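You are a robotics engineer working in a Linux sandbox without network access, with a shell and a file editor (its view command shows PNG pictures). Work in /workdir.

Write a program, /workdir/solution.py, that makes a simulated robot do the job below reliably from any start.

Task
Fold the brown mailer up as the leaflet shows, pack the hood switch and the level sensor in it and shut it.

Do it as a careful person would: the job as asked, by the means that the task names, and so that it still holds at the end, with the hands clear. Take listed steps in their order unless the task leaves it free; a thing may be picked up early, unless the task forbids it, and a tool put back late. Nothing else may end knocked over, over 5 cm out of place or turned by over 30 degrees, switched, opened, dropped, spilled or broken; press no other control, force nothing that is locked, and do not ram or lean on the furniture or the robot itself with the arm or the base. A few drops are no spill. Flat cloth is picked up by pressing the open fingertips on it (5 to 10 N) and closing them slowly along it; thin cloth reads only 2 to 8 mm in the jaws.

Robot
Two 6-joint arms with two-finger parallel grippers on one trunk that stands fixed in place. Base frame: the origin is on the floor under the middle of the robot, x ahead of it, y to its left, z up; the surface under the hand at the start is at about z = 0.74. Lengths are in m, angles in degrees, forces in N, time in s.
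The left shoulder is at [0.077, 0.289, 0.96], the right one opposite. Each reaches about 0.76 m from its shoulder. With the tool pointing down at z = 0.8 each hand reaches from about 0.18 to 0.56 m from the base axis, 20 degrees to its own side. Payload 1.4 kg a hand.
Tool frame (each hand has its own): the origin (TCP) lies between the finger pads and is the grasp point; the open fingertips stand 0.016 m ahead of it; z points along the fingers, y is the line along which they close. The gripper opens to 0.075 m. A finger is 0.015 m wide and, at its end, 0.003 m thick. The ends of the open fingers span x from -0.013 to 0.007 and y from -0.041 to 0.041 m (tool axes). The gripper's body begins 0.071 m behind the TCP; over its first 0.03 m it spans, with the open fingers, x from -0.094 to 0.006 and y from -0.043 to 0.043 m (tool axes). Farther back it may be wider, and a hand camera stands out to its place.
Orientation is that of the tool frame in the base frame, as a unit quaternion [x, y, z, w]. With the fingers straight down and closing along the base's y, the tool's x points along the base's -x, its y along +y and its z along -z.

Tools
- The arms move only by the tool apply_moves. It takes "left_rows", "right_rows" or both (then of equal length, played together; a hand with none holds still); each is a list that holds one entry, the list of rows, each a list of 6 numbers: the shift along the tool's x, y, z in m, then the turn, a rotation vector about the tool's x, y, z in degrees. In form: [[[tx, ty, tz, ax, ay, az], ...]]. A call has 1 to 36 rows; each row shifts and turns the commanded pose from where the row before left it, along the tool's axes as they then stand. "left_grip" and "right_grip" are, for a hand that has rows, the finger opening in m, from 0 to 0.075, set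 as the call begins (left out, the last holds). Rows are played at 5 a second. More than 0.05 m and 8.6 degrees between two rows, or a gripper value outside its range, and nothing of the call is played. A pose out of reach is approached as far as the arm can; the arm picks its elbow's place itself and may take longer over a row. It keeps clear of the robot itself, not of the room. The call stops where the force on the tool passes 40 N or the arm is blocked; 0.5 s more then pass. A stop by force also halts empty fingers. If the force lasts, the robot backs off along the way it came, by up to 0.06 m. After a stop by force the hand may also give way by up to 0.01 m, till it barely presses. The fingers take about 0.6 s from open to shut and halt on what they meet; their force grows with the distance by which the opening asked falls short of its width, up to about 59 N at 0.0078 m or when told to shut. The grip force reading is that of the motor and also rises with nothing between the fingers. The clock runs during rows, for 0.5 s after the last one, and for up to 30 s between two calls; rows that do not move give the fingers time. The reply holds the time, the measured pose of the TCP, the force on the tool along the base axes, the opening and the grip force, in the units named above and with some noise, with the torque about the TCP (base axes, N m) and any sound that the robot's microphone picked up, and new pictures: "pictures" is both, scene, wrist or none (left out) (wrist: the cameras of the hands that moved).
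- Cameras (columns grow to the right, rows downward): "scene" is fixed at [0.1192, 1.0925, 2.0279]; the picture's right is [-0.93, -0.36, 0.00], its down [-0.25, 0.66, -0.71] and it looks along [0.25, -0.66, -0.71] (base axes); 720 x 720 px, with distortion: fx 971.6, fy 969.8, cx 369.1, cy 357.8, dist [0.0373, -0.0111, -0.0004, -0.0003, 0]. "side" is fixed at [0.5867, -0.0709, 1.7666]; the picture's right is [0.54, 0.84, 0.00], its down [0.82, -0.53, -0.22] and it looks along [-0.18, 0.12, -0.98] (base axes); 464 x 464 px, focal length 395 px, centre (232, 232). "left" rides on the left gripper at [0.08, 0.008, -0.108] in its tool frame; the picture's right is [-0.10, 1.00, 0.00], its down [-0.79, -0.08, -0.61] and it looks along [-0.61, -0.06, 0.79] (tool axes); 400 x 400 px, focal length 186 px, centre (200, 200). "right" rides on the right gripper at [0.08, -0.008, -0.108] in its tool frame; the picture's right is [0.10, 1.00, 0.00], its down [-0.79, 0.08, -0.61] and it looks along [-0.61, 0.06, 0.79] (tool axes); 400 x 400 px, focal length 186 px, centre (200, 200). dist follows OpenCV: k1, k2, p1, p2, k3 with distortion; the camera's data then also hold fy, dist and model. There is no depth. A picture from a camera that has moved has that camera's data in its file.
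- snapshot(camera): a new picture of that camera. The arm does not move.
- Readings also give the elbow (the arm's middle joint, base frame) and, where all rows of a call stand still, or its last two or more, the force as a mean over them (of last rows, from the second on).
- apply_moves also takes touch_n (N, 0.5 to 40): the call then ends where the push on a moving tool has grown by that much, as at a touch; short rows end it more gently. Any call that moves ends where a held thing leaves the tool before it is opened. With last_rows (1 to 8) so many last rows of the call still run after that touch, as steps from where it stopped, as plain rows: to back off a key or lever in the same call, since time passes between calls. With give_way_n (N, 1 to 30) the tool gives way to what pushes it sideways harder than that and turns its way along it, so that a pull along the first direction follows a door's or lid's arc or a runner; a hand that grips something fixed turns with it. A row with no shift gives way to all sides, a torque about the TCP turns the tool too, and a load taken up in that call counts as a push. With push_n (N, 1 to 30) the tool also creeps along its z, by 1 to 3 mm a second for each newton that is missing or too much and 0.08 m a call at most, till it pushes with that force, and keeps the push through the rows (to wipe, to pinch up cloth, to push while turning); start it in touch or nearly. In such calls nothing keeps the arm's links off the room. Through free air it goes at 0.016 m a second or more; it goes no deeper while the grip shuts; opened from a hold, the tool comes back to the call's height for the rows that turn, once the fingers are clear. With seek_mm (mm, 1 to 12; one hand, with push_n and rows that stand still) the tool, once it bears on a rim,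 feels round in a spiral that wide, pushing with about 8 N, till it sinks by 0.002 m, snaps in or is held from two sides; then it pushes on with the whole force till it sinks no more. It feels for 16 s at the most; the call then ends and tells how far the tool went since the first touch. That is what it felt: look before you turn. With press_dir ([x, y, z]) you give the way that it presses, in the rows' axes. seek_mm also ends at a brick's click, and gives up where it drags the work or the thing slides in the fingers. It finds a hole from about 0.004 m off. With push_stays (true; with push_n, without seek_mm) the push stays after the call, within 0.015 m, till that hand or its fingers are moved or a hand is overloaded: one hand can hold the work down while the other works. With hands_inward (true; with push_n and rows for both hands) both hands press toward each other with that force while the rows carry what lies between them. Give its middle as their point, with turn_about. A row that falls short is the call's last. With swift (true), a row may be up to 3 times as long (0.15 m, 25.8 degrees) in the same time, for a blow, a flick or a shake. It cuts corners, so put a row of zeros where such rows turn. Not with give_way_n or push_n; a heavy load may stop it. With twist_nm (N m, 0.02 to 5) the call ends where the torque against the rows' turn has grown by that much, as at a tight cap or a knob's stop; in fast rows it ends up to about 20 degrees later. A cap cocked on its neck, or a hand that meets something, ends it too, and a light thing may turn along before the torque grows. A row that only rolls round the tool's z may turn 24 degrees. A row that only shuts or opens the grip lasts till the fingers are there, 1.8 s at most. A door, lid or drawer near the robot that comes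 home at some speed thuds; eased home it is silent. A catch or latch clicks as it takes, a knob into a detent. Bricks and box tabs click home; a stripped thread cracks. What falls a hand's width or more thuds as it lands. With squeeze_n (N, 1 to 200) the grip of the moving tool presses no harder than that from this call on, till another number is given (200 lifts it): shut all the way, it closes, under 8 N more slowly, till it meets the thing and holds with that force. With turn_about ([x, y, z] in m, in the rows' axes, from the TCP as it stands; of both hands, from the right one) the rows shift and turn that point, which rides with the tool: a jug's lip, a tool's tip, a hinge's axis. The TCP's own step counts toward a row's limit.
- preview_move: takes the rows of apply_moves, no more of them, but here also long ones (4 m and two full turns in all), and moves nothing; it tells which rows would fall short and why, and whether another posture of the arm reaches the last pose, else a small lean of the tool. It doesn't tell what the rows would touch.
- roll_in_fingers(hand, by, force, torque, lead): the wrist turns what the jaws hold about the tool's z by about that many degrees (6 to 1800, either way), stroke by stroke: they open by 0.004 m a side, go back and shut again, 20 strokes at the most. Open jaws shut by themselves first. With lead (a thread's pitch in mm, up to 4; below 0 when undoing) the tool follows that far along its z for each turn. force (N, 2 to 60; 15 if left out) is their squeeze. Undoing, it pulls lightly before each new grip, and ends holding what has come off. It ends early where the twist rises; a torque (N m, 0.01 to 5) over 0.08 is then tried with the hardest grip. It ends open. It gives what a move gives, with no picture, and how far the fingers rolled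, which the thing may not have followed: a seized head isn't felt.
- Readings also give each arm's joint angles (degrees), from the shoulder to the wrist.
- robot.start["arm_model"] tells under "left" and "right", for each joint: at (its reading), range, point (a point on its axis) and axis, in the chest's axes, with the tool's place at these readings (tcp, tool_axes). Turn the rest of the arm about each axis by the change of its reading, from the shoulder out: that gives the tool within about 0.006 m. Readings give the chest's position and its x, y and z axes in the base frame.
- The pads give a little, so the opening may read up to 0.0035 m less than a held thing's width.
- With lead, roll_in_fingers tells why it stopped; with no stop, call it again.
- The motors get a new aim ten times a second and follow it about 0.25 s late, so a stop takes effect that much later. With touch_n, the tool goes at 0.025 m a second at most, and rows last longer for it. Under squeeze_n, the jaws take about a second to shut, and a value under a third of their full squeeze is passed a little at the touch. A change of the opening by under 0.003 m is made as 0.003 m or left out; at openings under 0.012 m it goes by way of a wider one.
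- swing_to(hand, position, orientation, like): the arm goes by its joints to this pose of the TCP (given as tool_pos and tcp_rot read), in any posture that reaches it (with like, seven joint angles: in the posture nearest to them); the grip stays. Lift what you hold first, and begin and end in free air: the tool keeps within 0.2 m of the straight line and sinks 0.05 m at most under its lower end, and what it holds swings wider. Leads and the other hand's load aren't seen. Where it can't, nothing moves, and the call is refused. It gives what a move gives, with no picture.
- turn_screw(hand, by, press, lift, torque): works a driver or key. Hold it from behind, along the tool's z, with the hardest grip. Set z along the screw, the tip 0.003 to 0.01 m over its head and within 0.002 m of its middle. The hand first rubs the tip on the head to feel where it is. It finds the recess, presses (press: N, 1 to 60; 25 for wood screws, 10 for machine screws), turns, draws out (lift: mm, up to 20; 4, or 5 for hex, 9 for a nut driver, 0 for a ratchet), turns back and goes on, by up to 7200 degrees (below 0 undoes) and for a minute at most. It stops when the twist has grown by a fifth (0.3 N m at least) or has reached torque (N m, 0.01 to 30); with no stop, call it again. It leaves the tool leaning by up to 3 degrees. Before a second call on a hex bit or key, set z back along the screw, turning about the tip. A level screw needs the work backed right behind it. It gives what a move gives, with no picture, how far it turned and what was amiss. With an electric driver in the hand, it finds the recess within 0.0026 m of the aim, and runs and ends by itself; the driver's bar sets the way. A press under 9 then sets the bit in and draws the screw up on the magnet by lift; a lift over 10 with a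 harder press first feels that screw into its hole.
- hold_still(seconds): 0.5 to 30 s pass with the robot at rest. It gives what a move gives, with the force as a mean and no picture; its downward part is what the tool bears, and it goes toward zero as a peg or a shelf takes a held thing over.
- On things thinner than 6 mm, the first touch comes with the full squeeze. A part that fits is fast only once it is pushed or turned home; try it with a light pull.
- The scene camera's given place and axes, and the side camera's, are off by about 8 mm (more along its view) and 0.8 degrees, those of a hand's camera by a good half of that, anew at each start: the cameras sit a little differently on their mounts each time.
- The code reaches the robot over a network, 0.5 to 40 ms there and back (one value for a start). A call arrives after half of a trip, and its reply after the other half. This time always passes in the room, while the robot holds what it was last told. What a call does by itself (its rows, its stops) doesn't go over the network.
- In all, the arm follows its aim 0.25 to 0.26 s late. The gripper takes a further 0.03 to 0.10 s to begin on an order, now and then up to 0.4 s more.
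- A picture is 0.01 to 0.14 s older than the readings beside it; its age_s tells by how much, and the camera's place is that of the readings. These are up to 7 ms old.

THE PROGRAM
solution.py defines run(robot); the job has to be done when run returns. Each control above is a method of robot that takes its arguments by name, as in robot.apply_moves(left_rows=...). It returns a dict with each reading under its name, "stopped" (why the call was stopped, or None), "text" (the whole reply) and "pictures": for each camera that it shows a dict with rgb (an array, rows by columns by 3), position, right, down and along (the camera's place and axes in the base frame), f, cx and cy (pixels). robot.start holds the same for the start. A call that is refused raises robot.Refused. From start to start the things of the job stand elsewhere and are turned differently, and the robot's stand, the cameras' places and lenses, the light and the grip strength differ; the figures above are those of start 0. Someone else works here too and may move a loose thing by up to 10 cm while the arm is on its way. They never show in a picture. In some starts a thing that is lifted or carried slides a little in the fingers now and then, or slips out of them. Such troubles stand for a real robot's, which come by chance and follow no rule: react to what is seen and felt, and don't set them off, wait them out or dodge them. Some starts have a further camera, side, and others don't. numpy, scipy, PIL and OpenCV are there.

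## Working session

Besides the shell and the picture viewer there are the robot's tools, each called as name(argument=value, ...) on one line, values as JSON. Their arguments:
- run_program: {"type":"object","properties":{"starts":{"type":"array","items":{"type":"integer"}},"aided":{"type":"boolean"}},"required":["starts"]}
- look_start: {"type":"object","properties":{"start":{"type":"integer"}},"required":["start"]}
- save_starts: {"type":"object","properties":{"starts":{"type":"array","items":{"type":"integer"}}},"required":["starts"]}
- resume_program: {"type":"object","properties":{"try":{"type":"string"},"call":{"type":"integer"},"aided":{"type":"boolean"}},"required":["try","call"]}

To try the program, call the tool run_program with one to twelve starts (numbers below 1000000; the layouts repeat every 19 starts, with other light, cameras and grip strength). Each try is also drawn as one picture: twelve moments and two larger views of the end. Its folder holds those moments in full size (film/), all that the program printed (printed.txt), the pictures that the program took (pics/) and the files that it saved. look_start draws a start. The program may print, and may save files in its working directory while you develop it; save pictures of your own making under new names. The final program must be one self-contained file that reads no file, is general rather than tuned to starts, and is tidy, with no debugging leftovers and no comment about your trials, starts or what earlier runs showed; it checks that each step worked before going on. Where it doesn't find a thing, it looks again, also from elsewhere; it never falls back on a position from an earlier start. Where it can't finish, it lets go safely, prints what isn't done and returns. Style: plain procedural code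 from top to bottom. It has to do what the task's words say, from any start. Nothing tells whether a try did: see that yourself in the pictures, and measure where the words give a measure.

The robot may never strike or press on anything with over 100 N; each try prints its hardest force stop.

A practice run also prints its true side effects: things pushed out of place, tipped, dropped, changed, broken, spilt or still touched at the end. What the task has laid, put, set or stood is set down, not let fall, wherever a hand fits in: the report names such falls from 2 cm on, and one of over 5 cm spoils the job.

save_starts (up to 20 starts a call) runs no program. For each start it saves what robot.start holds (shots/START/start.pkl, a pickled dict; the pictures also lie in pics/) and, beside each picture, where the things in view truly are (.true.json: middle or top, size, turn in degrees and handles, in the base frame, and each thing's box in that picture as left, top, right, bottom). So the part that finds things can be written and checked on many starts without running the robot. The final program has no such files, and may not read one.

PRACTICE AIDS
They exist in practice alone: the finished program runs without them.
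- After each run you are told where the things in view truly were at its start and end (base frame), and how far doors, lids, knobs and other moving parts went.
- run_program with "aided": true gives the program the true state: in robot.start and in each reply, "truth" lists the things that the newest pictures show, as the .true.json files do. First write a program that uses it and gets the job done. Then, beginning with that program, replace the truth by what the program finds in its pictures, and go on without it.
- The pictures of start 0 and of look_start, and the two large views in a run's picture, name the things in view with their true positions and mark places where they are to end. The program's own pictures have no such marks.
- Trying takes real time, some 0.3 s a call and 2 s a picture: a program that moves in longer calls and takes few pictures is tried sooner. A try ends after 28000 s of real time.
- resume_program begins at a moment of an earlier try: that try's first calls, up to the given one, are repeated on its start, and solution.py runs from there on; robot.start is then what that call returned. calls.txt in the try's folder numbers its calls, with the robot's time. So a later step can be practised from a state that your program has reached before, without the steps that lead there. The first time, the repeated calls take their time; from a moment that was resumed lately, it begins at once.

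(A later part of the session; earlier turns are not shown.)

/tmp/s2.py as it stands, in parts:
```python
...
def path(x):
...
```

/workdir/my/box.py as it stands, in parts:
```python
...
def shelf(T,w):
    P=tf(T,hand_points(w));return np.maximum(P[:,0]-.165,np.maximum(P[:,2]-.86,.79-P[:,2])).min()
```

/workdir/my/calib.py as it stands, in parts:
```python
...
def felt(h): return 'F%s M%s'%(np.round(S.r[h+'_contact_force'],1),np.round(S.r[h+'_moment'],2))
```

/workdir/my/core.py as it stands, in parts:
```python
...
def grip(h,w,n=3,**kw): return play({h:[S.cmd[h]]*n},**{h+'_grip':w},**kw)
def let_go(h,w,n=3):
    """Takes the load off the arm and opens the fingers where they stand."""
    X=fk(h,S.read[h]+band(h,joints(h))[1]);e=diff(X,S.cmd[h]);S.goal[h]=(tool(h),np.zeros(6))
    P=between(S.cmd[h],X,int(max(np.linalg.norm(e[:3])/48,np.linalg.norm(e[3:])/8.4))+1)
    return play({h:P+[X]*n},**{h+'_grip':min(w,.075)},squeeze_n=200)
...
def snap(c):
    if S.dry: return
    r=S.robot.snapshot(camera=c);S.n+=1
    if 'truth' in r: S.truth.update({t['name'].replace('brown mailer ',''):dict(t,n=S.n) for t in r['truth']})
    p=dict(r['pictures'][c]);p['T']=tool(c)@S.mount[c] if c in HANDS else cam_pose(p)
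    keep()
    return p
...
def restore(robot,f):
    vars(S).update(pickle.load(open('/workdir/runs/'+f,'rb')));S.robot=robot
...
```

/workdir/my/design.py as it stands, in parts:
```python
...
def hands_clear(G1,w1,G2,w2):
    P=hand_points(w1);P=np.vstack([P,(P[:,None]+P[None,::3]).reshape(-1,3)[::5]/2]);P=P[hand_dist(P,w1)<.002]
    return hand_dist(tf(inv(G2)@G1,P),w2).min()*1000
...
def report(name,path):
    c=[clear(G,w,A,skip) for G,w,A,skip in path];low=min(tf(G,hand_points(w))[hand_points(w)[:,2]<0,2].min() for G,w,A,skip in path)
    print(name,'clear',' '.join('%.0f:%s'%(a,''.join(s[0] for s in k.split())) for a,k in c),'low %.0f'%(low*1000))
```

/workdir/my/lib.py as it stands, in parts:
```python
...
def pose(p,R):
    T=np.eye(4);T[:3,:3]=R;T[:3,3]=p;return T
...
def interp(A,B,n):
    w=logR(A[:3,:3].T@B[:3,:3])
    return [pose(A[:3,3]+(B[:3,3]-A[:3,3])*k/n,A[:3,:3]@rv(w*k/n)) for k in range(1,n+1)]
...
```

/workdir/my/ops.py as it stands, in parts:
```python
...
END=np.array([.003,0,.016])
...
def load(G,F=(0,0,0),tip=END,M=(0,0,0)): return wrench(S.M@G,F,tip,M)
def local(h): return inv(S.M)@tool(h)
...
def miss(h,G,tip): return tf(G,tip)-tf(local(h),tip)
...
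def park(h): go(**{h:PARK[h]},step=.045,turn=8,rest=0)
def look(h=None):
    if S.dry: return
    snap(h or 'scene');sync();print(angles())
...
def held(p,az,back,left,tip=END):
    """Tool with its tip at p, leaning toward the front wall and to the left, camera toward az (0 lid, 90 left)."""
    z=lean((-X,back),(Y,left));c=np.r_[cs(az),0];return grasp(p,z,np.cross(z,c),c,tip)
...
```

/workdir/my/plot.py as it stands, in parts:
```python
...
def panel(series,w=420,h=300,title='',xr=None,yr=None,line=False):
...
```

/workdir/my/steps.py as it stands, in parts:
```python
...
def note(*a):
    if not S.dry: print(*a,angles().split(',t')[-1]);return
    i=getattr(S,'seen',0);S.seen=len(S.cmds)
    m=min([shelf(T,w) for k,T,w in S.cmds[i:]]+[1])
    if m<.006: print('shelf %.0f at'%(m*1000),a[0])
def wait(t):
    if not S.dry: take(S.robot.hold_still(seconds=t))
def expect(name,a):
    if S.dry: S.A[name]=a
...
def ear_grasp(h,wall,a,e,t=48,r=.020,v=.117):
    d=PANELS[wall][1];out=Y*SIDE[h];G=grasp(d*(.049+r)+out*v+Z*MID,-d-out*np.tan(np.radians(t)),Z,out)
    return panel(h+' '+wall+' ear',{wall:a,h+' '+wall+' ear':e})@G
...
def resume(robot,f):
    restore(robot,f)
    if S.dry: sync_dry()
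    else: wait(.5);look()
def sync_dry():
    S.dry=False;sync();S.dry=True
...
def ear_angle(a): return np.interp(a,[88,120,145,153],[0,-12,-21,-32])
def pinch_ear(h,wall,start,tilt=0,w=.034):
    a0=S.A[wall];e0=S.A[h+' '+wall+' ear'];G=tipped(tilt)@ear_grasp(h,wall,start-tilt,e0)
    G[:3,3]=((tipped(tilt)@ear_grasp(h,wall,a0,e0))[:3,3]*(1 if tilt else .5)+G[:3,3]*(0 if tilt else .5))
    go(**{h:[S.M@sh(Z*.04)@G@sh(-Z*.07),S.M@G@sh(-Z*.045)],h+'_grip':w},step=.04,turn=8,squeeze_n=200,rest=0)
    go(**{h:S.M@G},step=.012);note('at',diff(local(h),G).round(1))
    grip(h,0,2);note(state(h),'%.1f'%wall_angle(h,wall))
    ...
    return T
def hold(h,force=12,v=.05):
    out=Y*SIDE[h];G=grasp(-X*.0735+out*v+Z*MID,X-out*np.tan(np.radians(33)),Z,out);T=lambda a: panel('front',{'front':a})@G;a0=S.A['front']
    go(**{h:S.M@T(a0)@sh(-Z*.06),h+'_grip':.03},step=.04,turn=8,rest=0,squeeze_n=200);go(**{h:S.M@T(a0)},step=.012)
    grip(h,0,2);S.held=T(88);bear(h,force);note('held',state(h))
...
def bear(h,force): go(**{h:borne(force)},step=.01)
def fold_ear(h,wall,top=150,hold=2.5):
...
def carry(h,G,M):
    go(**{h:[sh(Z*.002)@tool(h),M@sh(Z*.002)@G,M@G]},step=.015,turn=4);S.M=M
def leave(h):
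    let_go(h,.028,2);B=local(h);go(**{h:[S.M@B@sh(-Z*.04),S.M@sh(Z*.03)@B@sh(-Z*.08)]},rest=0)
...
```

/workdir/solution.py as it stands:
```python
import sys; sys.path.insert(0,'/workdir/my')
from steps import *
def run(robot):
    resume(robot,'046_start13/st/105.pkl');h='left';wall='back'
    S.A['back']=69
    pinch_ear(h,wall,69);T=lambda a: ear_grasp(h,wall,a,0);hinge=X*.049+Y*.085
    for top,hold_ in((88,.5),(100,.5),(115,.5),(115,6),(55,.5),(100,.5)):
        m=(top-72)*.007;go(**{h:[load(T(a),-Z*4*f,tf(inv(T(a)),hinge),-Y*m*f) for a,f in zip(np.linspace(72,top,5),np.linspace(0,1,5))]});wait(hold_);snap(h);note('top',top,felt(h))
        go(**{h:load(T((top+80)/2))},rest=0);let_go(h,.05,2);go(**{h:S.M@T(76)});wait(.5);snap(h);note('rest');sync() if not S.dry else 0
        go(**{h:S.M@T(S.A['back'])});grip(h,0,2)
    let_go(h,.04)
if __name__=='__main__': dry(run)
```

View /workdir/runs/048_start13/film.png

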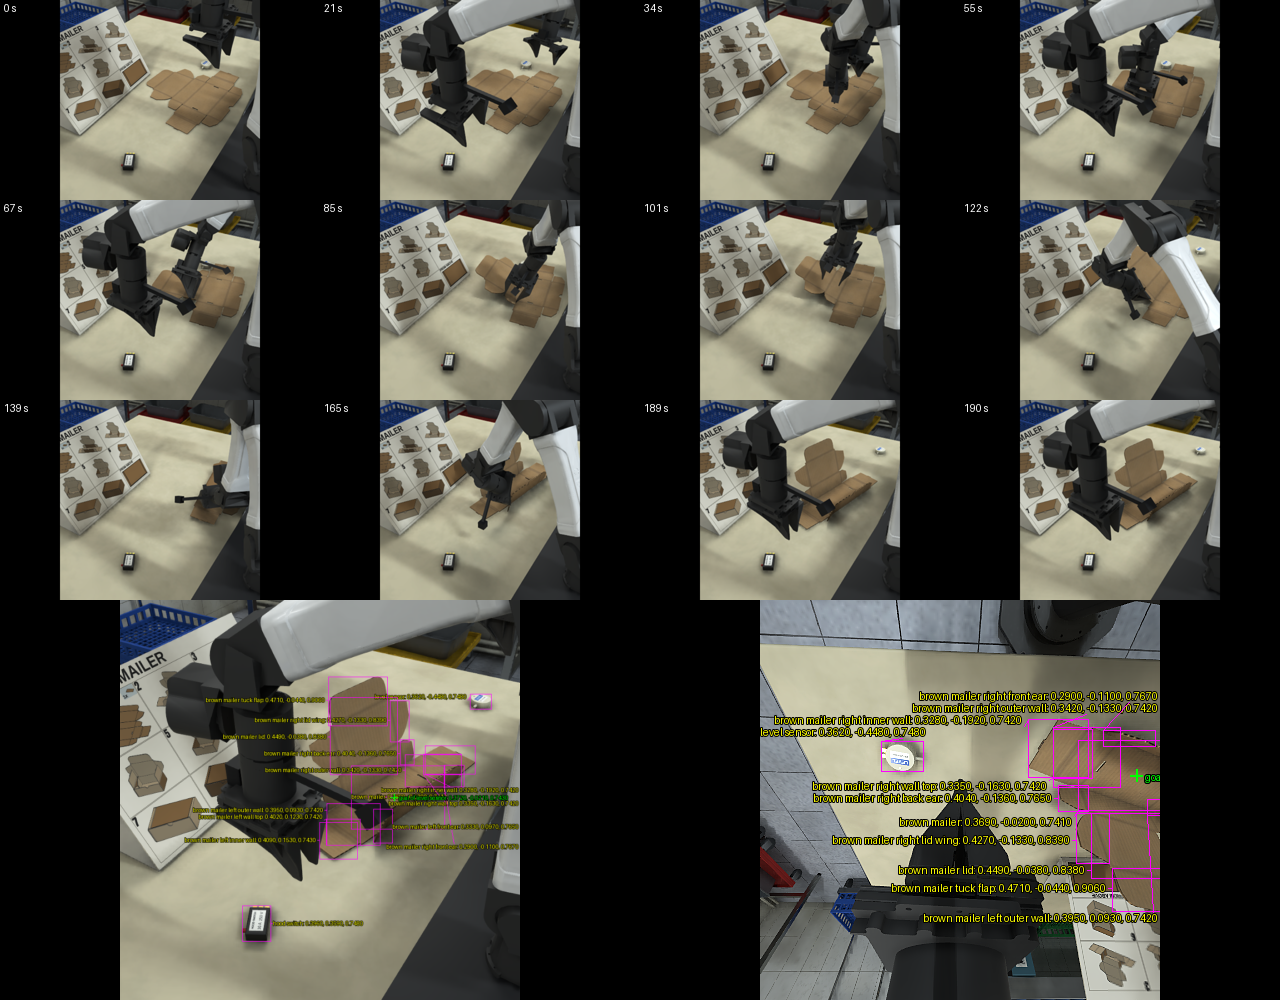

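```bash
cd /workdir; cat runs/046_start13/solution.py; cat runs/048_start13/calls.txt | tail -4; ls runs/048_start13 runs/048_start13/*/; cat my/cam.py my/mont.py
```

```text
import sys; sys.path.insert(0,'/workdir/my')
from steps import *
def run(robot):
    resume(robot,'041_start13/st/68.pkl');h='left'
    pinch_ear(h,'back',42);G=bend(h,'back',151,42)
    carry(h,G,pose([.395,-.06,S.M[2,3]],rz(6)));note('carried')
    leave(h);look(h)
    T=tip_back('right',23)
    pinch_ear(h,'front',55,23,.05)
    go(right=[S.M@T(-5),PARK['right']],step=.04,turn=8,rest=0)
    G=bend(h,'front',151,55,23)
    carry(h,G,pose([.37,0,S.M[2,3]],rz(0)));note('carried')
    leave(h);look(h);park(h);look()
if __name__=='__main__': dry(run)
104 188.5 s apply_moves
105 188.5 s snapshot
106 189.6 s hold_still
107 189.6 s snapshot
runs/048_start13:
calls.txt
film
film.png
pics
printed.txt
solution.py
st

runs/048_start13/film/:
00_0s.png
01_21s.png
02_34s.png
03_55s.png
04_67s.png
05_85s.png
06_101s.png
07_122s.png
08_139s.png
09_165s.png
10_189s.png
11_190s.png

runs/048_start13/pics/:
131_scene.json
131_scene.png
133_scene.json
133_scene.png

runs/048_start13/st/:
106.pkl
107.pkl
import numpy as np, cv2, pickle, json, glob
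def proj(p,P):
    P=np.asarray(P,float); d=P-np.asarray(p['position'])
    z=d@np.asarray(p['along']); x=d@np.asarray(p['right'])/z; y=d@np.asarray(p['down'])/z
    if 'dist' in p and p['dist'] is not None:
        k1,k2,p1,p2,k3=p['dist']; r=x*x+y*y; s=1+k1*r+k2*r*r+k3*r**3
        x,y=x*s+2*p1*x*y+p2*(r+2*x*x), y*s+p1*(r+2*y*y)+2*p2*x*y
    return np.stack([p['f']*x+p['cx'],p.get('fy',p['f'])*y+p['cy']],-1)
def truth(s):
    T={}
    for f in glob.glob(f'/workdir/shots/{s}/pics/*.true.json'):
        for t in json.load(open(f))['things']: T[t['name']]=t
    return T
def start(s): return pickle.load(open(f'/workdir/shots/{s}/start.pkl','rb'))
def rect(p,c,yaw,ur,vr,res,z=0.743):
    # u: to lid, v: left ; picture up = u, picture left = v
    a=np.radians(yaw+90); U=np.array([np.cos(a),np.sin(a),0]); V=np.array([-np.sin(a),np.cos(a),0])
    us=np.arange(ur[1],ur[0],-res); vs=np.arange(vr[1],vr[0],-res)
    P=np.array([c[0],c[1],z])+us[:,None,None]*U+vs[None,:,None]*V
    q=proj(p,P).astype(np.float32)
    return cv2.remap(p['rgb'],q[...,0]-.5,q[...,1]-.5,cv2.INTER_CUBIC)
import sys,cv2,numpy as np
def mont(files,out,cols,size):
    ims=[]
    for f in files:
        im=cv2.imread(f) if isinstance(f,str) else f
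        im=cv2.resize(im,(size,size),interpolation=cv2.INTER_AREA if im.shape[0]>size else cv2.INTER_CUBIC)
        if isinstance(f,str): cv2.putText(im,f[-32:],(3,14),0,0.45,(0,255,255),1)
        ims.append(im)
    while len(ims)%cols: ims.append(np.zeros_like(ims[0]))
    cv2.imwrite(out,np.vstack([np.hstack(ims[i:i+cols]) for i in range(0,len(ims),cols)]))
if __name__=='__main__':
    mont(sys.argv[4:],sys.argv[1],int(sys.argv[2]),int(sys.argv[3]))
```

```bash
cd /workdir; cat > solution.py <<'E'
import sys; sys.path.insert(0,'/workdir/my')
from steps import *
def run(robot):
    resume(robot,'048_start13/st/107.pkl')
    for h,o in(('left','right'),('right','left')):
        hold(o,0);carry(o,S.held,pose([.38,0,S.M[2,3]],rz(YAW*SIDE[h])));bear(o,14);look(o)
        for wall in('back','front'): fold_ear(h,wall);look(h)
        park(h);bear(o,0);leave(o);look(o);park(o)
    look()
YAW=0
if __name__=='__main__':
    for YAW in(-8,0,8): S.cmds=[];dry(run)
E
python solution.py
```

```text
left margins [135.  71.  36.  24.  41.  53.] shelf 55
right margins [128.  70.  25.  24.  42.  55.] shelf 28
left margins [133.  74.  28.  24.  46.  47.] shelf 32
right margins [128.  73.  25.  24.  46.  47.] shelf 28
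left margins [129.  77.  16.  24.  50.  40.] shelf 23
right margins [128.  76.  16.  24.  50.  40.] shelf 28
```

```bash
cd /workdir; cat >> my/steps.py <<'E'
def dry(run):
    S.dry=True;S.log=[];S.cmds=[];S.seen=0
    try: run(None)
    except Stuck as e: print('STUCK',e)
    for h in HANDS:
        Q=np.array([q for k,q,T in S.log if k==h])
        if len(Q): L=S.arm[h]['lim'];print(h,'margins',np.degrees(np.minimum(Q-L[:,0],L[:,1]-Q).min(0)).round(),'shelf',round(min(shelf(T,w) for k,T,w in S.cmds if k==h)*1000))
    last={};hc=[999];wc=[999];W=[-.044,0,-.2]
    for k,T,w in S.cmds:
        last[k]=(T,w)
        if len(last)==2:
            a,b=last['left'],last['right'];hc.append(min(hands_clear(*a,*b),hands_clear(*b,*a)));wc.append(np.linalg.norm(tf(a[0],W)-tf(b[0],W))*1000)
    print('hands %.0f (row %d/%d) wrists %.0f'%(min(hc),np.argmin(hc),len(hc),min(wc)))
E
python solution.py
```

```text
left margins [135.  71.  36.  24.  41.  53.] shelf 55
right margins [128.  70.  25.  24.  42.  55.] shelf 28
hands 63 (row 227/277) wrists 347
left margins [133.  74.  28.  24.  46.  47.] shelf 32
right margins [128.  73.  25.  24.  46.  47.] shelf 28
hands 59 (row 32/275) wrists 347
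left margins [129.  77.  16.  24.  50.  40.] shelf 23
right margins [128.  76.  16.  24.  50.  40.] shelf 28
hands 55 (row 32/279) wrists 346
```

```bash
cd /workdir; sed -i 's/^YAW=0/YAW=-3/' solution.py; sed -i 's/^def hold(h,force=12,v=.05):/def hold(h,force=12,v=.05):/' my/steps.py; grep -n "def hold" -A3 my/steps.py | head -5
```

```text
79:def hold(h,force=12,v=.05):
80-    out=Y*SIDE[h];G=grasp(-X*.0735+out*v+Z*MID,X-out*np.tan(np.radians(33)),Z,out);T=lambda a: panel('front',{'front':a})@G;a0=S.A['front']
81-    go(**{h:S.M@T(a0)@sh(-Z*.06),h+'_grip':.03},step=.04,turn=8,rest=0,squeeze_n=200);go(**{h:S.M@T(a0)},step=.012)
82-    grip(h,0,2);S.held=T(88);bear(h,force);note('held',state(h))
```

resume_program(try="runs/046_start13", call=105, aided=true)

```text
start 13: the program ran to its end; ended at 299 s after 73 calls; force stops 0; side effects: none; picture: runs/049_start13/film.png
truly, at the start (base frame, m): brown mailer middle [0.34, -0.037, 0.741], turned -93.0 degrees; hood switch middle [0.396, 0.359, 0.748], turned -58.0 degrees; brown mailer inside top [0.344, -0.037, 0.743], turned -93.0 degrees; level sensor middle [0.442, -0.24, 0.748], turned -94.0 degrees; brown mailer right wall top middle [0.332, -0.184, 0.741], turned to -0.0 degrees (shut 90.0, open 0.0); brown mailer right outer wall middle [0.334, -0.153, 0.741], turned to -0.0 degrees (shut 90.0, open 0.0); brown mailer right inner wall middle [0.331, -0.214, 0.741], turned to -0.0 degrees (shut 90.0, open 0.0); brown mailer right back ear middle [0.409, -0.147, 0.741], turned to 0.0 degrees (shut 90.0, open 0.0); brown mailer right front ear middle [0.259, -0.139, 0.741], turned to -0.0 degrees (shut 90.0, open 0.0); brown mailer right lid wing middle [0.486, -0.142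, 0.741], turned to 0.0 degrees (shut 90.0, open 0.0); brown mailer back wall middle [0.417, -0.041, 0.741], turned to -0.0 degrees (shut 90.0, open 0.0); brown mailer left front ear middle [0.271, 0.073, 0.741], turned to -0.0 degrees (shut 90.0, open 0.0); brown mailer front wall middle [0.264, -0.033, 0.741], turned to 0.0 degrees (shut 90.0, open 0.0); brown mailer left outer wall middle [0.346, 0.079, 0.741], turned to -0.0 degrees (shut 90.0, open 0.0); brown mailer left wall top middle [0.348, 0.11, 0.741], turned to -0.0 degrees (shut 90.0, open 0.0); brown mailer left inner wall middle [0.349, 0.139, 0.741], turned to -0.0 degrees (shut 90.0, open 0.0)
truly, at the end (base frame, m): brown mailer middle [0.386, 0.007, 0.742], turned -86.0 degrees; hood switch middle [0.396, 0.359, 0.748], turned -58.0 degrees; brown mailer inside top [0.39, 0.008, 0.743], turned -86.0 degrees; level sensor middle [0.362, -0.448, 0.748], turned -95.0 degrees; brown mailer left inner wall middle [0.374, 0.184, 0.743], turned to 1.0 degrees (shut 90.0, open 0.0); brown mailer right inner wall middle [0.398, -0.169, 0.742], turned to -0.4 degrees (shut 90.0, open 0.0); brown mailer left wall top middle [0.376, 0.154, 0.742], turned to 0.2 degrees (shut 90.0, open 0.0); brown mailer right wall top middle [0.396, -0.139, 0.742], turned to -0.0 degrees (shut 90.0, open 0.0); brown mailer left outer wall middle [0.378, 0.123, 0.742], turned to 0.6 degrees (shut 90.0, open 0.0); brown mailer left front ear middle [0.346, 0.088, 0.772], turned to 94.3 degrees (shut 90.0, open 0.0); brown mailer right front ear middle [0.358, -0.078, 0.772], turned to 94.0 degrees (shut 90.0, open 0.0); brown mailer right outer wall middle [0.394, -0.108, 0.742], turned to 0.5 degrees (shut 90.0, open 0.0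); brown mailer left back ear middle [0.443, 0.117, 0.762], turned to -7.5 degrees (shut 90.0, open 0.0); brown mailer left lid wing middle [0.489, 0.109, 0.825], turned to -27.8 degrees (shut 90.0, open 0.0); brown mailer right back ear middle [0.459, -0.094, 0.762], turned to -10.5 degrees (shut 90.0, open 0.0); brown mailer right lid wing middle [0.494, -0.082, 0.83], turned to -0.0 degrees (shut 90.0, open 0.0)
truly, parts that move: brown mailer right wall top turns from 90 (shut) to 0 (open) degrees: -0 at the start, -0 to -0 on the way, -0 at the end; brown mailer right outer wall turns from 90 (shut) to 0 (open) degrees: -0 at the start, -0 to 1.5 on the way, 0.5 at the end; brown mailer right inner wall turns from 90 (shut) to 0 (open) degrees: -0 at the start, -0.4 to -0 on the way, -0.4 at the end; brown mailer right back ear turns from 90 (shut) to 0 (open) degrees: 0 at the start, -24.6 to 0 on the way, -10.5 at the end; brown mailer right front ear turns from 90 (shut) to 0 (open) degrees: -0 at the start, -1.3 to 172 on the way, 94 at the end; brown mailer right lid wing turns from 90 (shut) to 0 (open) degrees: 0 at the start, 0 to 0 on the way, -0 at the end; brown mailer back wall turns from 90 (shut) to 0 (open) degrees: -0 at the start, -0 to 71.5 on the way, 59.3 at the end; brown mailer left front ear turns from 90 (shut) to 0 (open) degrees: -0 at the start, -20.5 to 171.3 on the way, 94.3 at the end
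?
[10.  3. -1.] [ 0.9  0.7 -0. ] 0 F=87 B=69 lfe=169 rfe=-1 lbe=-8 rbe=-12 lo=1 li=1 ro=1 lw=-28?
[ 9.  2. -1.] [ 1.7  1.1 -0.3] 0 F=87 B=69 lfe=168 rfe=-1 lbe=-8 rbe=-12 lo=1 li=1 ro=1 lw=-28?
[ 7.  2. -0.] [ 2.3  1.7 -0.1] 0 F=87 B=69 lfe=164 rfe=-1 lbe=-8 rbe=-12 lo=1 li=1 ro=1 lw=-28?
held 0 F=87 B=69 lfe=164 rfe=-1 lbe=-8 rbe=-12 lo=1 li=1 ro=1 lw=-28?
done 0 F=87 B=69 lfe=95 rfe=-1 lbe=-8 rbe=-12 lo=1 li=1 ro=1 lw=-28
#138 M[384, 4, 742],-93.0,t0 F=87 B=69 lfe=95 rfe=-1 lbe=-8 rbe=-12 lo=1 li=1 ro=1 lw=-28
#143 M[385, 3, 741],-93.0,t0 F=77 B=70 lfe=95 rfe=-1 lbe=-8? rbe=-12 lo=1? li=1? ro=1 lw=-28
held w2.2 f54.3 2 F=84 B=70 lfe=94 rfe=-1 lbe=-8 rbe=-12 lo=1 li=1 ro=1 lw=-28
#151 M[382, 4, 742],-87.0,t0 F=87 B=70 lfe=94 rfe=-1 lbe=-8 rbe=-12 lo=1 li=1 ro=1 lw=-28
27 [15. -7.  5.] 0 F=87 B=56 lfe=94 rfe=-1 lbe=-8 rbe=-9 lo=1 li=1? ro=1 lw=-28?
96 [  6. -10.  -5.] 0 F=87 B=56 lfe=94 rfe=-1 lbe=-8 rbe=-9 lo=1 li=1? ro=1 lw=-28?
150 [-16.   1.  -8.] 0 F=87 B=56 lfe=94 rfe=-1 lbe=-8? rbe=-9 lo=1 li=1? ro=1 lw=-28?
[-14.   2.  -5.] [-2.  -1.1  1. ] 0 F=87 B=56 lfe=94 rfe=-1 lbe=-8? rbe=-9 lo=1 li=1? ro=1 lw=-28?
[-7.  1. -2.] [-2.8 -1.5  1.3] 0 F=87 B=56 lfe=94 rfe=-1 lbe=-8? rbe=-9 lo=1 li=1? ro=1 lw=-28?
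[-3.  0. -1.] [-3.2 -1.8  1.6] 0 F=87 B=56 lfe=94 rfe=-1 lbe=-8? rbe=-9 lo=1 li=1? ro=1 lw=-28?
held 0 F=87 B=57 lfe=94 rfe=-1 lbe=-8? rbe=-9 lo=1 li=1? ro=1 lw=-28?
done 0 F=87 B=57 lfe=94 rfe=-1 lbe=-8 rbe=-9 lo=1 li=1 ro=1 lw=-28?
#162 M[385, 6, 742],-85.0,t0 F=87 B=57 lfe=94 rfe=-1 lbe=-8 rbe=-9 lo=1 li=1 ro=1 lw=-28?
35 [-15.   1.  -3.] 0 F=87 B=57 lfe=94 rfe=50 lbe=-8 rbe=-9 lo=1 li=1 ro=1 lw=-28?
99 [-0. -5. -1.] 0 F=87 B=57 lfe=94 rfe=108 lbe=-8 rbe=-9 lo=1 li=1? ro=1 lw=-28?
150 [12. -0.  1.] 0 F=87 B=57 lfe=94 rfe=172 lbe=-8 rbe=-10 lo=1 li=1 ro=1 lw=-28?
[10. -1.  1.] [ 0.9  0.  -0.1] 0 F=87 B=57 lfe=94 rfe=169 lbe=-8 rbe=-10 lo=1 li=1 ro=1 lw=-28?
[ 8. -1.  0.] [ 1.7  0.  -0.3] 0 F=87 B=57 lfe=94 rfe=166 lbe=-8 rbe=-10 lo=1 li=1 ro=1 lw=-28?
[ 6. -1. -0.] [ 2.3  0.  -0.6] 0 F=87 B=57 lfe=94 rfe=163 lbe=-8 rbe=-10 lo=1 li=1 ro=1 lw=-28?
held 0 F=87 B=57 lfe=94 rfe=163 lbe=-8 rbe=-10 lo=1 li=1 ro=1 lw=-28?
done 0 F=87 B=57 lfe=94 rfe=94 lbe=-8 rbe=-10 lo=1 li=1 ro=1 lw=-28?
#173 M[385, 6, 742],-85.0,t0 F=87 B=57 lfe=94 rfe=94 lbe=-8 rbe=-10 lo=1 li=1 ro=1 lw=-28?
#178 M[386, 7, 742],-86.0,t0 F=77 B=59 lfe=94 rfe=94 lbe=-8 rbe=-10? lo=1 li=1 ro=1? lw=-28
#180 M[386, 7, 742],-86.0,t0 F=77? B=59? lfe=94 rfe=94 lbe=-8 rbe=-10 lo=1 li=1 ro=0 lw=-28
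```

```bash
cd /workdir; head -16 runs/049_start13/printed.txt; ls runs/049_start13/pics runs/049_start13/film
```

```text
#109 M[369, -20, 741],-103.0,t0 F=77? B=69? lfe=-18 rfe=-1 lbe=-2? rbe=-12 lo=1 li=1 lw=-28?
held w2.2 f54.2 1 F=86 B=71 lfe=-18 rfe=-1 lbe=-3 rbe=-12 lo=1 li=1? ro=1 lw=-28?
#116 M[384, 4, 741],-93.0,t0 F=87 B=72 lfe=-18 rfe=-1 lbe=-3 rbe=-12 lo=1 li=1? ro=1 lw=-28?
34 [10.  8.  1.] 0 F=87 B=69 lfe=-18 rfe=-1 lbe=-8 rbe=-12 lo=1 li=1 ro=1 lw=-28
98 [ 2. 10. -6.] 0 F=87 B=69 lfe=-18 rfe=-1 lbe=-8 rbe=-12? lo=1 li=1 ro=1 lw=-28
150 [-15.  -1.  -7.] 0 F=87 B=69 lfe=-18 rfe=-1 lbe=-8 rbe=-12 lo=1 li=1? ro=1 lw=-28
[-15.  -1.  -6.] [-2.2  1.3  1. ] 0 F=87 B=69 lfe=-18 rfe=-1 lbe=-8 rbe=-12 lo=1 li=1? ro=1 lw=-28
[-5.  0. -3.] [-3.   2.   1.4] 0 F=87 B=69 lfe=-18 rfe=-1 lbe=-8 rbe=-12? lo=1 li=1 ro=1 lw=-28
[-3.  0. -1.] [-3.4  2.4  1.6] 0 F=87 B=69 lfe=-18 rfe=-1 lbe=-8 rbe=-12? lo=1 li=1 ro=1 lw=-28
held 0 F=87 B=69 lfe=-18 rfe=-1 lbe=-8 rbe=-12? lo=1 li=1 ro=1 lw=-28
done 0 F=87 B=69 lfe=-18 rfe=-1 lbe=-8 rbe=-12 lo=1 li=1 ro=1 lw=-28
#127 M[384, 3, 742],-94.0,t0 F=87 B=69 lfe=-18 rfe=-1 lbe=-8 rbe=-12 lo=1 li=1 ro=1 lw=-28
23 [-17.   2.  -6.] 0 F=87 B=69 lfe=48 rfe=-1 lbe=-8 rbe=-12 lo=1 li=1 ro=1 lw=-28
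94 [-2.  6. -3.] 0 F=87 B=69 lfe=104 rfe=-1 lbe=-8 rbe=-12 lo=1 li=1 ro=1 lw=-28
150 [11.  3. -1.] 0 F=87 B=69 lfe=171 rfe=-1 lbe=-8 rbe=-12 lo=1 li=1 ro=1 lw=-28?
[10.  3. -1.] [ 0.9  0.7 -0. ] 0 F=87 B=69 lfe=169 rfe=-1 lbe=-8 rbe=-12 lo=1 li=1 ro=1 lw=-28?
runs/049_start13/film:
00_189s.png
01_189s.png
02_190s.png
03_200s.png
04_211s.png
05_223s.png
06_249s.png
07_263s.png
08_278s.png
09_293s.png
10_299s.png
11_299s.png

runs/049_start13/pics:
132_scene.json
132_scene.png
134_scene.json
134_scene.png
142_right.json
142_right.png
154_left.json
154_left.png
166_left.json
166_left.png
172_right.json
172_right.png
181_left.json
181_left.png
193_right.json
193_right.png
205_right.json
205_right.png
211_left.json
211_left.png
213_scene.json
213_scene.png
```

View /workdir/runs/049_start13/film.png

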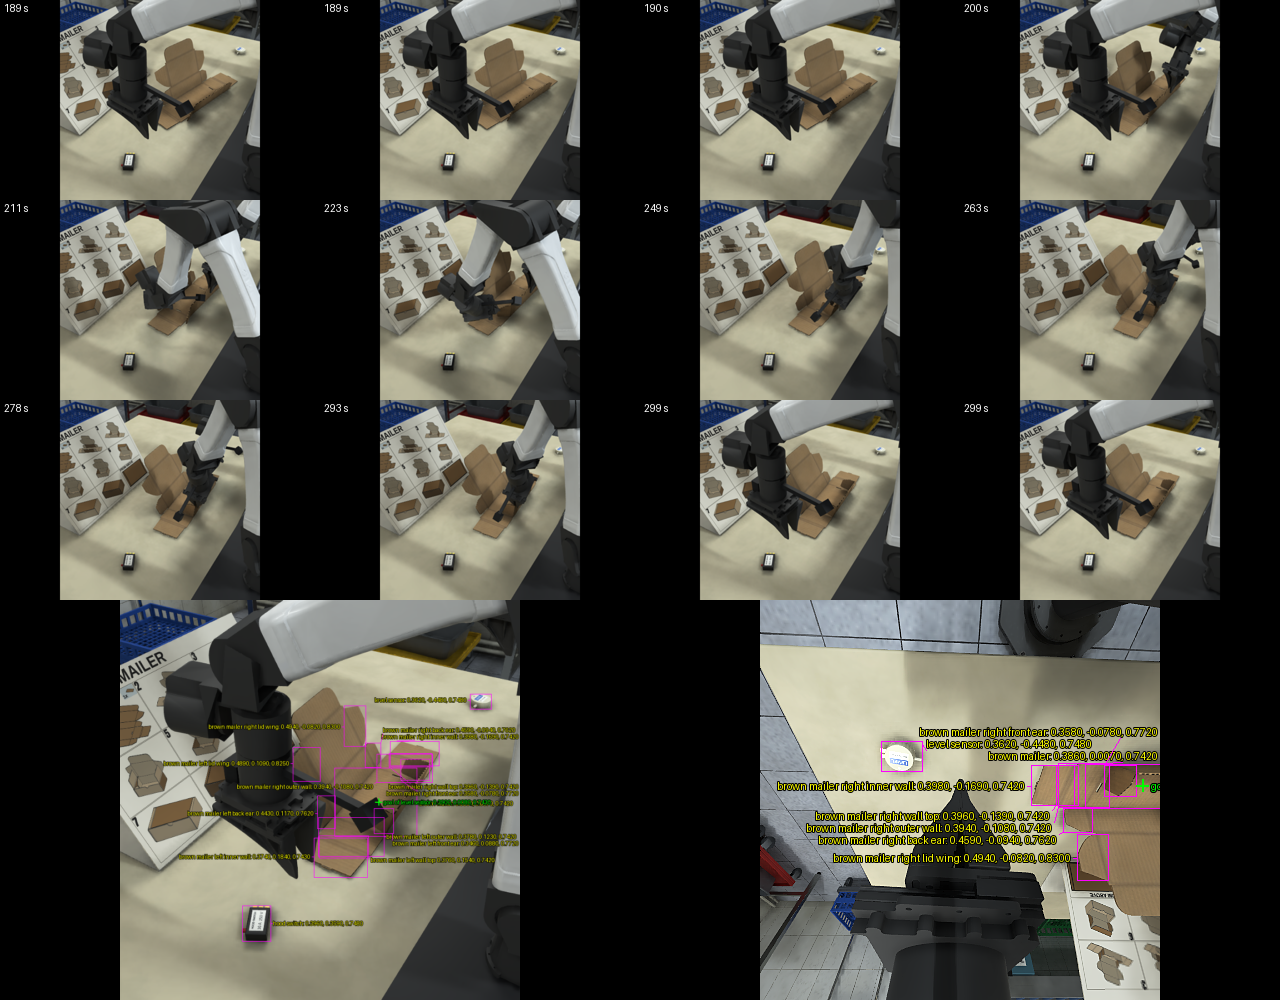

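```bash
cd /workdir; tail -2 runs/049_start13/calls.txt; cat >> my/steps.py <<'E'
def resume(robot,f,n=None):
    restore(robot,f);S.n=n or S.n
    if S.dry: sync_dry()
    else: wait(.5);look()
def ear_path(h,wall,A):
    ear=h+' '+wall+' ear';s=SIDE[h];B=lambda a: panel(ear,dict(A,**{ear:a}))
    def T(a,out=0):
        if wall=='front': return held(tf(B(a),-X*.077+Y*s*.117-Z*.003)+Y*s*out,225*s,5,40*s)
        p=tf(B(a),X*np.interp(a,[60,140],[.072,.066])+Y*s*.117-Z*.003)
        return held(p+Y*s*out,225*s,np.interp(a,[0,110],[A['back']-85,38]),48*s)
    return B,T
def fold_ear(h,wall,top=165,hold=2):
    ear=h+' '+wall+' ear';A=dict(S.A);e0=A[ear];B,T=ear_path(h,wall,A)
    F=lambda a,m=1: load(T(a),B(a)[:3,2]*m*np.clip(.2*(a-e0),0,2.2))
    go(**{h:[S.M@sh(Z*.05)@T(e0-25,.05)],h+'_grip':0},step=.04,turn=8,rest=0,squeeze_n=200);go(**{h:[S.M@T(e0-25,.035),S.M@T(e0-25)]},step=.015,rest=0)
    for part in np.array_split(np.linspace(e0-15,top,15),3):
        go(**{h:[F(a) for a in part]},step=.008,rest=0);note('%.0f'%part[-1],(miss(h,T(part[-1]),END)*1000).round(0))
    wait(hold);note('held')
    go(**{h:[F(a,(a-85)/(top-85)) for a in np.linspace(top,85,5)[1:]]+[S.M@T(75),S.M@T(75)@sh(-Z*.08)]},step=.02,rest=0);expect(ear,90)
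E
cat > solution.py <<'E'
import sys; sys.path.insert(0,'/workdir/my')
from steps import *
def run(robot):
    resume(robot,'049_start13/st/180.pkl',178);h='left';wall='back'
    pinch_ear(h,wall,S.A['back']);T=lambda a: ear_grasp(h,wall,a,ear_angle(a)-5);hinge=X*.049+Y*.085
    for top,hold_ in((90,.5),(90,8),(110,.5),(140,4)):
        m=(top-65)*.005;go(**{h:[load(T(a),-Z*7*f,tf(inv(T(a)),hinge),-Y*m*f) for a,f in zip(np.linspace(72,top,7),np.linspace(0,1,7))]});wait(hold_);snap(h);note('top',top,felt(h))
        go(**{h:load(T(88))},rest=0);let_go(h,.05,2);go(**{h:S.M@T(74)});wait(.5);look(h)
        if top<140: go(**{h:S.M@T(S.A['back'])});grip(h,0,2)
    leave(h);expect('back',80)
    for h,o in(('left','right'),('right','left')):
        hold(o,0);carry(o,S.held,pose([.38,0,S.M[2,3]],rz(-3*SIDE[h])));bear(o,14);look(o)
        fold_ear(h,'back');look(h)
        park(h);bear(o,0);leave(o);look(o);park(o)
    look()
if __name__=='__main__':
    dry(run)
    for b in(60,75,88):
        A={'back':b,'front':87,'left wing':0,'left front ear':94};B,T=ear_path('left','back',A)
        report(b,[(T(-30,o),0,dict(A,**{'left back ear':-5}),()) for o in(.035,.02,.01,0)]+[(T(a),0,dict(A,**{'left back ear':a}),('left back ear',)) for a in(0,30,60,90,120,150,170)])
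E
python solution.py
```

```text
177 299.1 s apply_moves
178 299.1 s snapshot
STUCK IK left 0.0342 [  0.  63.  50.  88.  41. -85.]Traceback (most recent call last):
  File "/workdir/solution.py", line 17, in <module>
    dry(run)
    ~~~^^^^^
  File "/workdir/my/steps.py", line 116, in dry
    if len(Q): L=S.arm[h]['lim'];print(h,'margins',np.degrees(np.minimum(Q-L[:,0],L[:,1]-Q).min(0)).round(),'shelf',round(min(shelf(T,w) for k,T,w in S.cmds if k==h)*1000))
                                                                                                                          ~~~^^^^^^^^^^^^^^^^^^^^^^^^^^^^^^^^^^^^^^^^
ValueError: min() iterable argument is empty
```

```bash
cd /workdir; sed -i "s/pinch_ear(h,wall,S.A\['back'\])/pinch_ear(h,wall,80,w=.045)/; s/go(\*\*{h:S.M@T(74)})/go(**{h:S.M@sh(X*.004)@T(80)})/; s/go(\*\*{h:S.M@T(S.A\['back'\])})/go(**{h:S.M@T(80)})/; s/np.linspace(72,top,7)/np.linspace(80,top,7)/" solution.py; python solution.py
```

```text
left margins [135.  54.  29.  20.  38.  18.] shelf 61
right margins [135.  54.  36.  23.  40.  50.] shelf 60
hands 58 (row 83/256) wrists 364
60 clear 13:lbe 8:lbe 7:lbe 6:lbe 13:lo 12:lo 16:lo 15:b 14:b 8:b 2:b low -18
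75 clear 13:lbe 7:lbe 7:lbe 5:lbe 13:lo 12:lo 14:lo 14:b 12:lfe 7:b -0:b low 1
88 clear 12:lbe 7:lbe 6:lbe 4:lbe 13:lo 10:lo 12:lo 11:lo 8:lfe 3:lw -4:lw low 15
```

```bash
cd /workdir; sed -i "s/\[A\['back'\]-85,38\]/[max(A['back']-82,-2),40]/" my/steps.py; python solution.py
```

```text
left margins [135.  56.  29.  20.  38.  18.] shelf 61
right margins [135.  56.  36.  24.  40.  49.] shelf 60
hands 56 (row 83/259) wrists 362
60 clear 14:lbe 9:lbe 5:lbe 2:lbe 12:lo 14:lo 17:lo 16:b 14:b 8:b 2:b low -1
75 clear 13:lbe 7:lbe 6:lbe 4:lbe 14:lo 12:lo 14:lo 13:b 12:lfe 7:b 0:b low 6
88 clear 13:lbe 7:lbe 5:lbe 4:lbe 13:lo 10:lo 12:lo 11:lo 8:lfe 4:lw -3:b low 17
```

resume_program(try="runs/049_start13", call=178, aided=true)

```text
start 13: the program crashed; ended at 344 s after 35 calls; force stops 0; side effects: returns box left back ear is still touched; returns box left dust is still touched; picture: runs/050_start13/film.png
truly, at the start (base frame, m): brown mailer middle [0.34, -0.037, 0.741], turned -93.0 degrees; hood switch middle [0.396, 0.359, 0.748], turned -58.0 degrees; brown mailer inside top [0.344, -0.037, 0.743], turned -93.0 degrees; level sensor middle [0.442, -0.24, 0.748], turned -94.0 degrees; brown mailer right wall top middle [0.332, -0.184, 0.741], turned to -0.0 degrees (shut 90.0, open 0.0); brown mailer right outer wall middle [0.334, -0.153, 0.741], turned to -0.0 degrees (shut 90.0, open 0.0); brown mailer right inner wall middle [0.331, -0.214, 0.741], turned to -0.0 degrees (shut 90.0, open 0.0); brown mailer right back ear middle [0.409, -0.147, 0.741], turned to 0.0 degrees (shut 90.0, open 0.0); brown mailer right front ear middle [0.259, -0.139, 0.741], turned to -0.0 degrees (shut 90.0, open 0.0); brown mailer right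 lid wing middle [0.486, -0.142, 0.741], turned to 0.0 degrees (shut 90.0, open 0.0); brown mailer back wall middle [0.417, -0.041, 0.741], turned to -0.0 degrees (shut 90.0, open 0.0); brown mailer left front ear middle [0.271, 0.073, 0.741], turned to -0.0 degrees (shut 90.0, open 0.0); brown mailer front wall middle [0.264, -0.033, 0.741], turned to 0.0 degrees (shut 90.0, open 0.0); brown mailer left outer wall middle [0.346, 0.079, 0.741], turned to -0.0 degrees (shut 90.0, open 0.0); brown mailer left wall top middle [0.348, 0.11, 0.741], turned to -0.0 degrees (shut 90.0, open 0.0); brown mailer left inner wall middle [0.349, 0.139, 0.741], turned to -0.0 degrees (shut 90.0, open 0.0)
truly, at the end (base frame, m): brown mailer middle [0.389, -0.001, 0.742], turned -92.0 degrees; hood switch middle [0.396, 0.359, 0.748], turned -58.0 degrees; brown mailer inside top [0.393, -0.001, 0.743], turned -92.0 degrees; level sensor middle [0.362, -0.448, 0.748], turned -95.0 degrees; brown mailer left back ear middle [0.452, 0.102, 0.766], turned to -14.1 degrees (shut 90.0, open 0.0); brown mailer left outer wall middle [0.394, 0.115, 0.742], turned to 0.9 degrees (shut 90.0, open 0.0); brown mailer left wall top middle [0.395, 0.146, 0.743], turned to 0.2 degrees (shut 90.0, open 0.0); brown mailer left lid wing middle [0.465, 0.092, 0.842], turned to -15.9 degrees (shut 90.0, open 0.0); brown mailer left inner wall middle [0.397, 0.176, 0.744], turned to 1.0 degrees (shut 90.0, open 0.0); brown mailer left front ear middle [0.358, 0.084, 0.772], turned to 94.3 degrees (shut 90.0, open 0.0); brown mailer back wall middle [0.443, -0.003, 0.769], turned to 79.5 degrees (shut 90.0, open 0.0); brown mailer lid middle [0.455, -0.004, 0.843], turned to 1.8 degrees (shut 90.0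, open 0.0); brown mailer front wall middle [0.334, 0.002, 0.768], turned to 76.1 degrees (shut 90.0, open 0.0); brown mailer tuck flap middle [0.466, -0.004, 0.913], turned to -0.0 degrees (shut 90.0, open 0.0); brown mailer right back ear middle [0.442, -0.109, 0.766], turned to -10.7 degrees (shut 90.0, open 0.0); brown mailer right front ear middle [0.351, -0.083, 0.772], turned to 93.8 degrees (shut 90.0, open 0.0)
truly, parts that move: brown mailer right wall top turns from 90 (shut) to 0 (open) degrees: -0 at the start, -0 to -0 on the way, -0 at the end; brown mailer right outer wall turns from 90 (shut) to 0 (open) degrees: -0 at the start, -0 to 1.5 on the way, 0.5 at the end; brown mailer right inner wall turns from 90 (shut) to 0 (open) degrees: -0 at the start, -0.4 to -0 on the way, -0.4 at the end; brown mailer right back ear turns from 90 (shut) to 0 (open) degrees: 0 at the start, -24.6 to 0 on the way, -10.7 at the end; brown mailer right front ear turns from 90 (shut) to 0 (open) degrees: -0 at the start, -1.3 to 172 on the way, 93.8 at the end; brown mailer right lid wing turns from 90 (shut) to 0 (open) degrees: 0 at the start, 0 to 0 on the way, -0 at the end; brown mailer back wall turns from 90 (shut) to 0 (open) degrees: -0 at the start, -0 to 107.7 on the way, 79.5 at the end; brown mailer left front ear turns from 90 (shut) to 0 (open) degrees: -0 at the start, -20.5 to 171.3 on the way, 94.3 at the end
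#180 M[386, 7, 742],-86.0,t0 F=77? B=59? lfe=94 rfe=94 lbe=-8 rbe=-10 lo=1 li=1 ro=0 lw=-28
at [ 0.6 -0.2 -1.4 -0.1  0.2 -0.2] 0 F=77 B=59 lfe=94 rfe=94 lbe=-8 rbe=-10 lo=1 li=1 ro=0? lw=-28
w2.2 f54.1 79.1 4 F=77 B=78 lfe=94 rfe=94 lbe=-6 rbe=-11 lo=4 li=1 ro=0? lid=-8 lw=-38
top 90 F[4.8 0.5 4.8] M[-0.32  0.28  0.02] 2 F=77 B=89 lfe=94 rfe=94 lbe=-4 rbe=-11 lo=2 li=1 ro=0? lid=-7 lw=-39
#191 M[382, 11, 744],-91.0,t3 F=76 B=69 lfe=94 rfe=94 lbe=-3 rbe=-11 lo=1 li=1 ro=0? lid=-1 lw=-28
top 90 F[7.8 1.6 3.3] M[-0.34  0.31  0.03] 1 F=76 B=90 lfe=94 rfe=94 lbe=-4 rbe=-11 lo=1 li=1 ro=0? lid=-5 lw=-36
#201 M[382, 12, 741],-96.0,t0 F=76 B=69 lfe=94 rfe=94 lbe=-3 rbe=-11 lo=1 li=1 ro=0? lid=-1 lw=-28
top 110 F[5.4 2.4 4.3] M[-0.41  0.42  0.  ] 0 F=76 B=108 lfe=94 rfe=94 lbe=-8 rbe=-11 lo=1 li=1 ro=0? lid=-2 lw=-39
#211 M[377, 9, 741],-101.0,t0 F=76 B=76 lfe=94 rfe=94 lbe=-3 rbe=-11? lo=1 li=1 ro=0? lid=-1 lw=-28
Traceback (most recent call last):
  File "solution.py", line 7, in run
    m=(top-65)*.005;go(**{h:[load(T(a),-Z*7*f,tf(inv(T(a)),hinge),-Y*m*f) for a,f in zip(np.linspace(80,top,7),np.linspace(0,1,7))]});wait(hold_);snap(h);note('top',top,felt(h))
                    ~~^^^^^^^^^^^^^^^^^^^^^^^^^^^^^^^^^^^^^^^^^^^^^^^^^^^^^^^^^^^^^^^^^^^^^^^^^^^^^^^^^^^^^^^^^^^^^^^^^^^^^^^^^^^^^^^
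  File "/workdir/my/core.py", line 133, in go
    P={h:aims(h,t if isinstance(t,list) else [t],step,turn) for h,t in(('left',left),('right',right)) if t is not None}
         ~~~~^^^^^^^^^^^^^^^^^^^^^^^^^^^^^^^^^^^^^^^^^^^^^^
  File "/workdir/my/core.py", line 123, in aims
    if err>1e-3: raise Stuck('IK %s %.4f %s'%(h,err,np.degrees(b).round()))
                 ^^^^^^^^^^^^^^^^^^^^^^^^^^^^^^^^^^^^^^^^^^^^^^^^^^^^^^^^^^
core.Stuck: IK left 0.0080 [  14.   33.  132.  -12.   49. -118.]
```

```bash
cd /workdir; cat > solution.py <<'E'
import sys; sys.path.insert(0,'/workdir/my')
from steps import *
def run(robot):
    resume(robot,'050_start13/st/211.pkl');h='left';wall='back'
    B=local(h);go(left=[S.M@sh(Y*.03+Z*.02)@B]);park(h)
    for h,o in(('left','right'),('right','left')):
        hold(o,0);carry(o,S.held,pose([.38,0,S.M[2,3]],rz(-3*SIDE[h])));bear(o,14);look(o)
        fold_ear(h,'back');look(h)
        park(h);bear(o,0);leave(o);look(o);park(o)
    look()
if __name__=='__main__':
    dry(run)
E
python solution.py
```

```text
left margins [134.  56.  34.  21.  39.  21.] shelf 60
right margins [126.  55.  30.  24.  40.  49.] shelf 36
hands 57 (row 73/248) wrists 363
```

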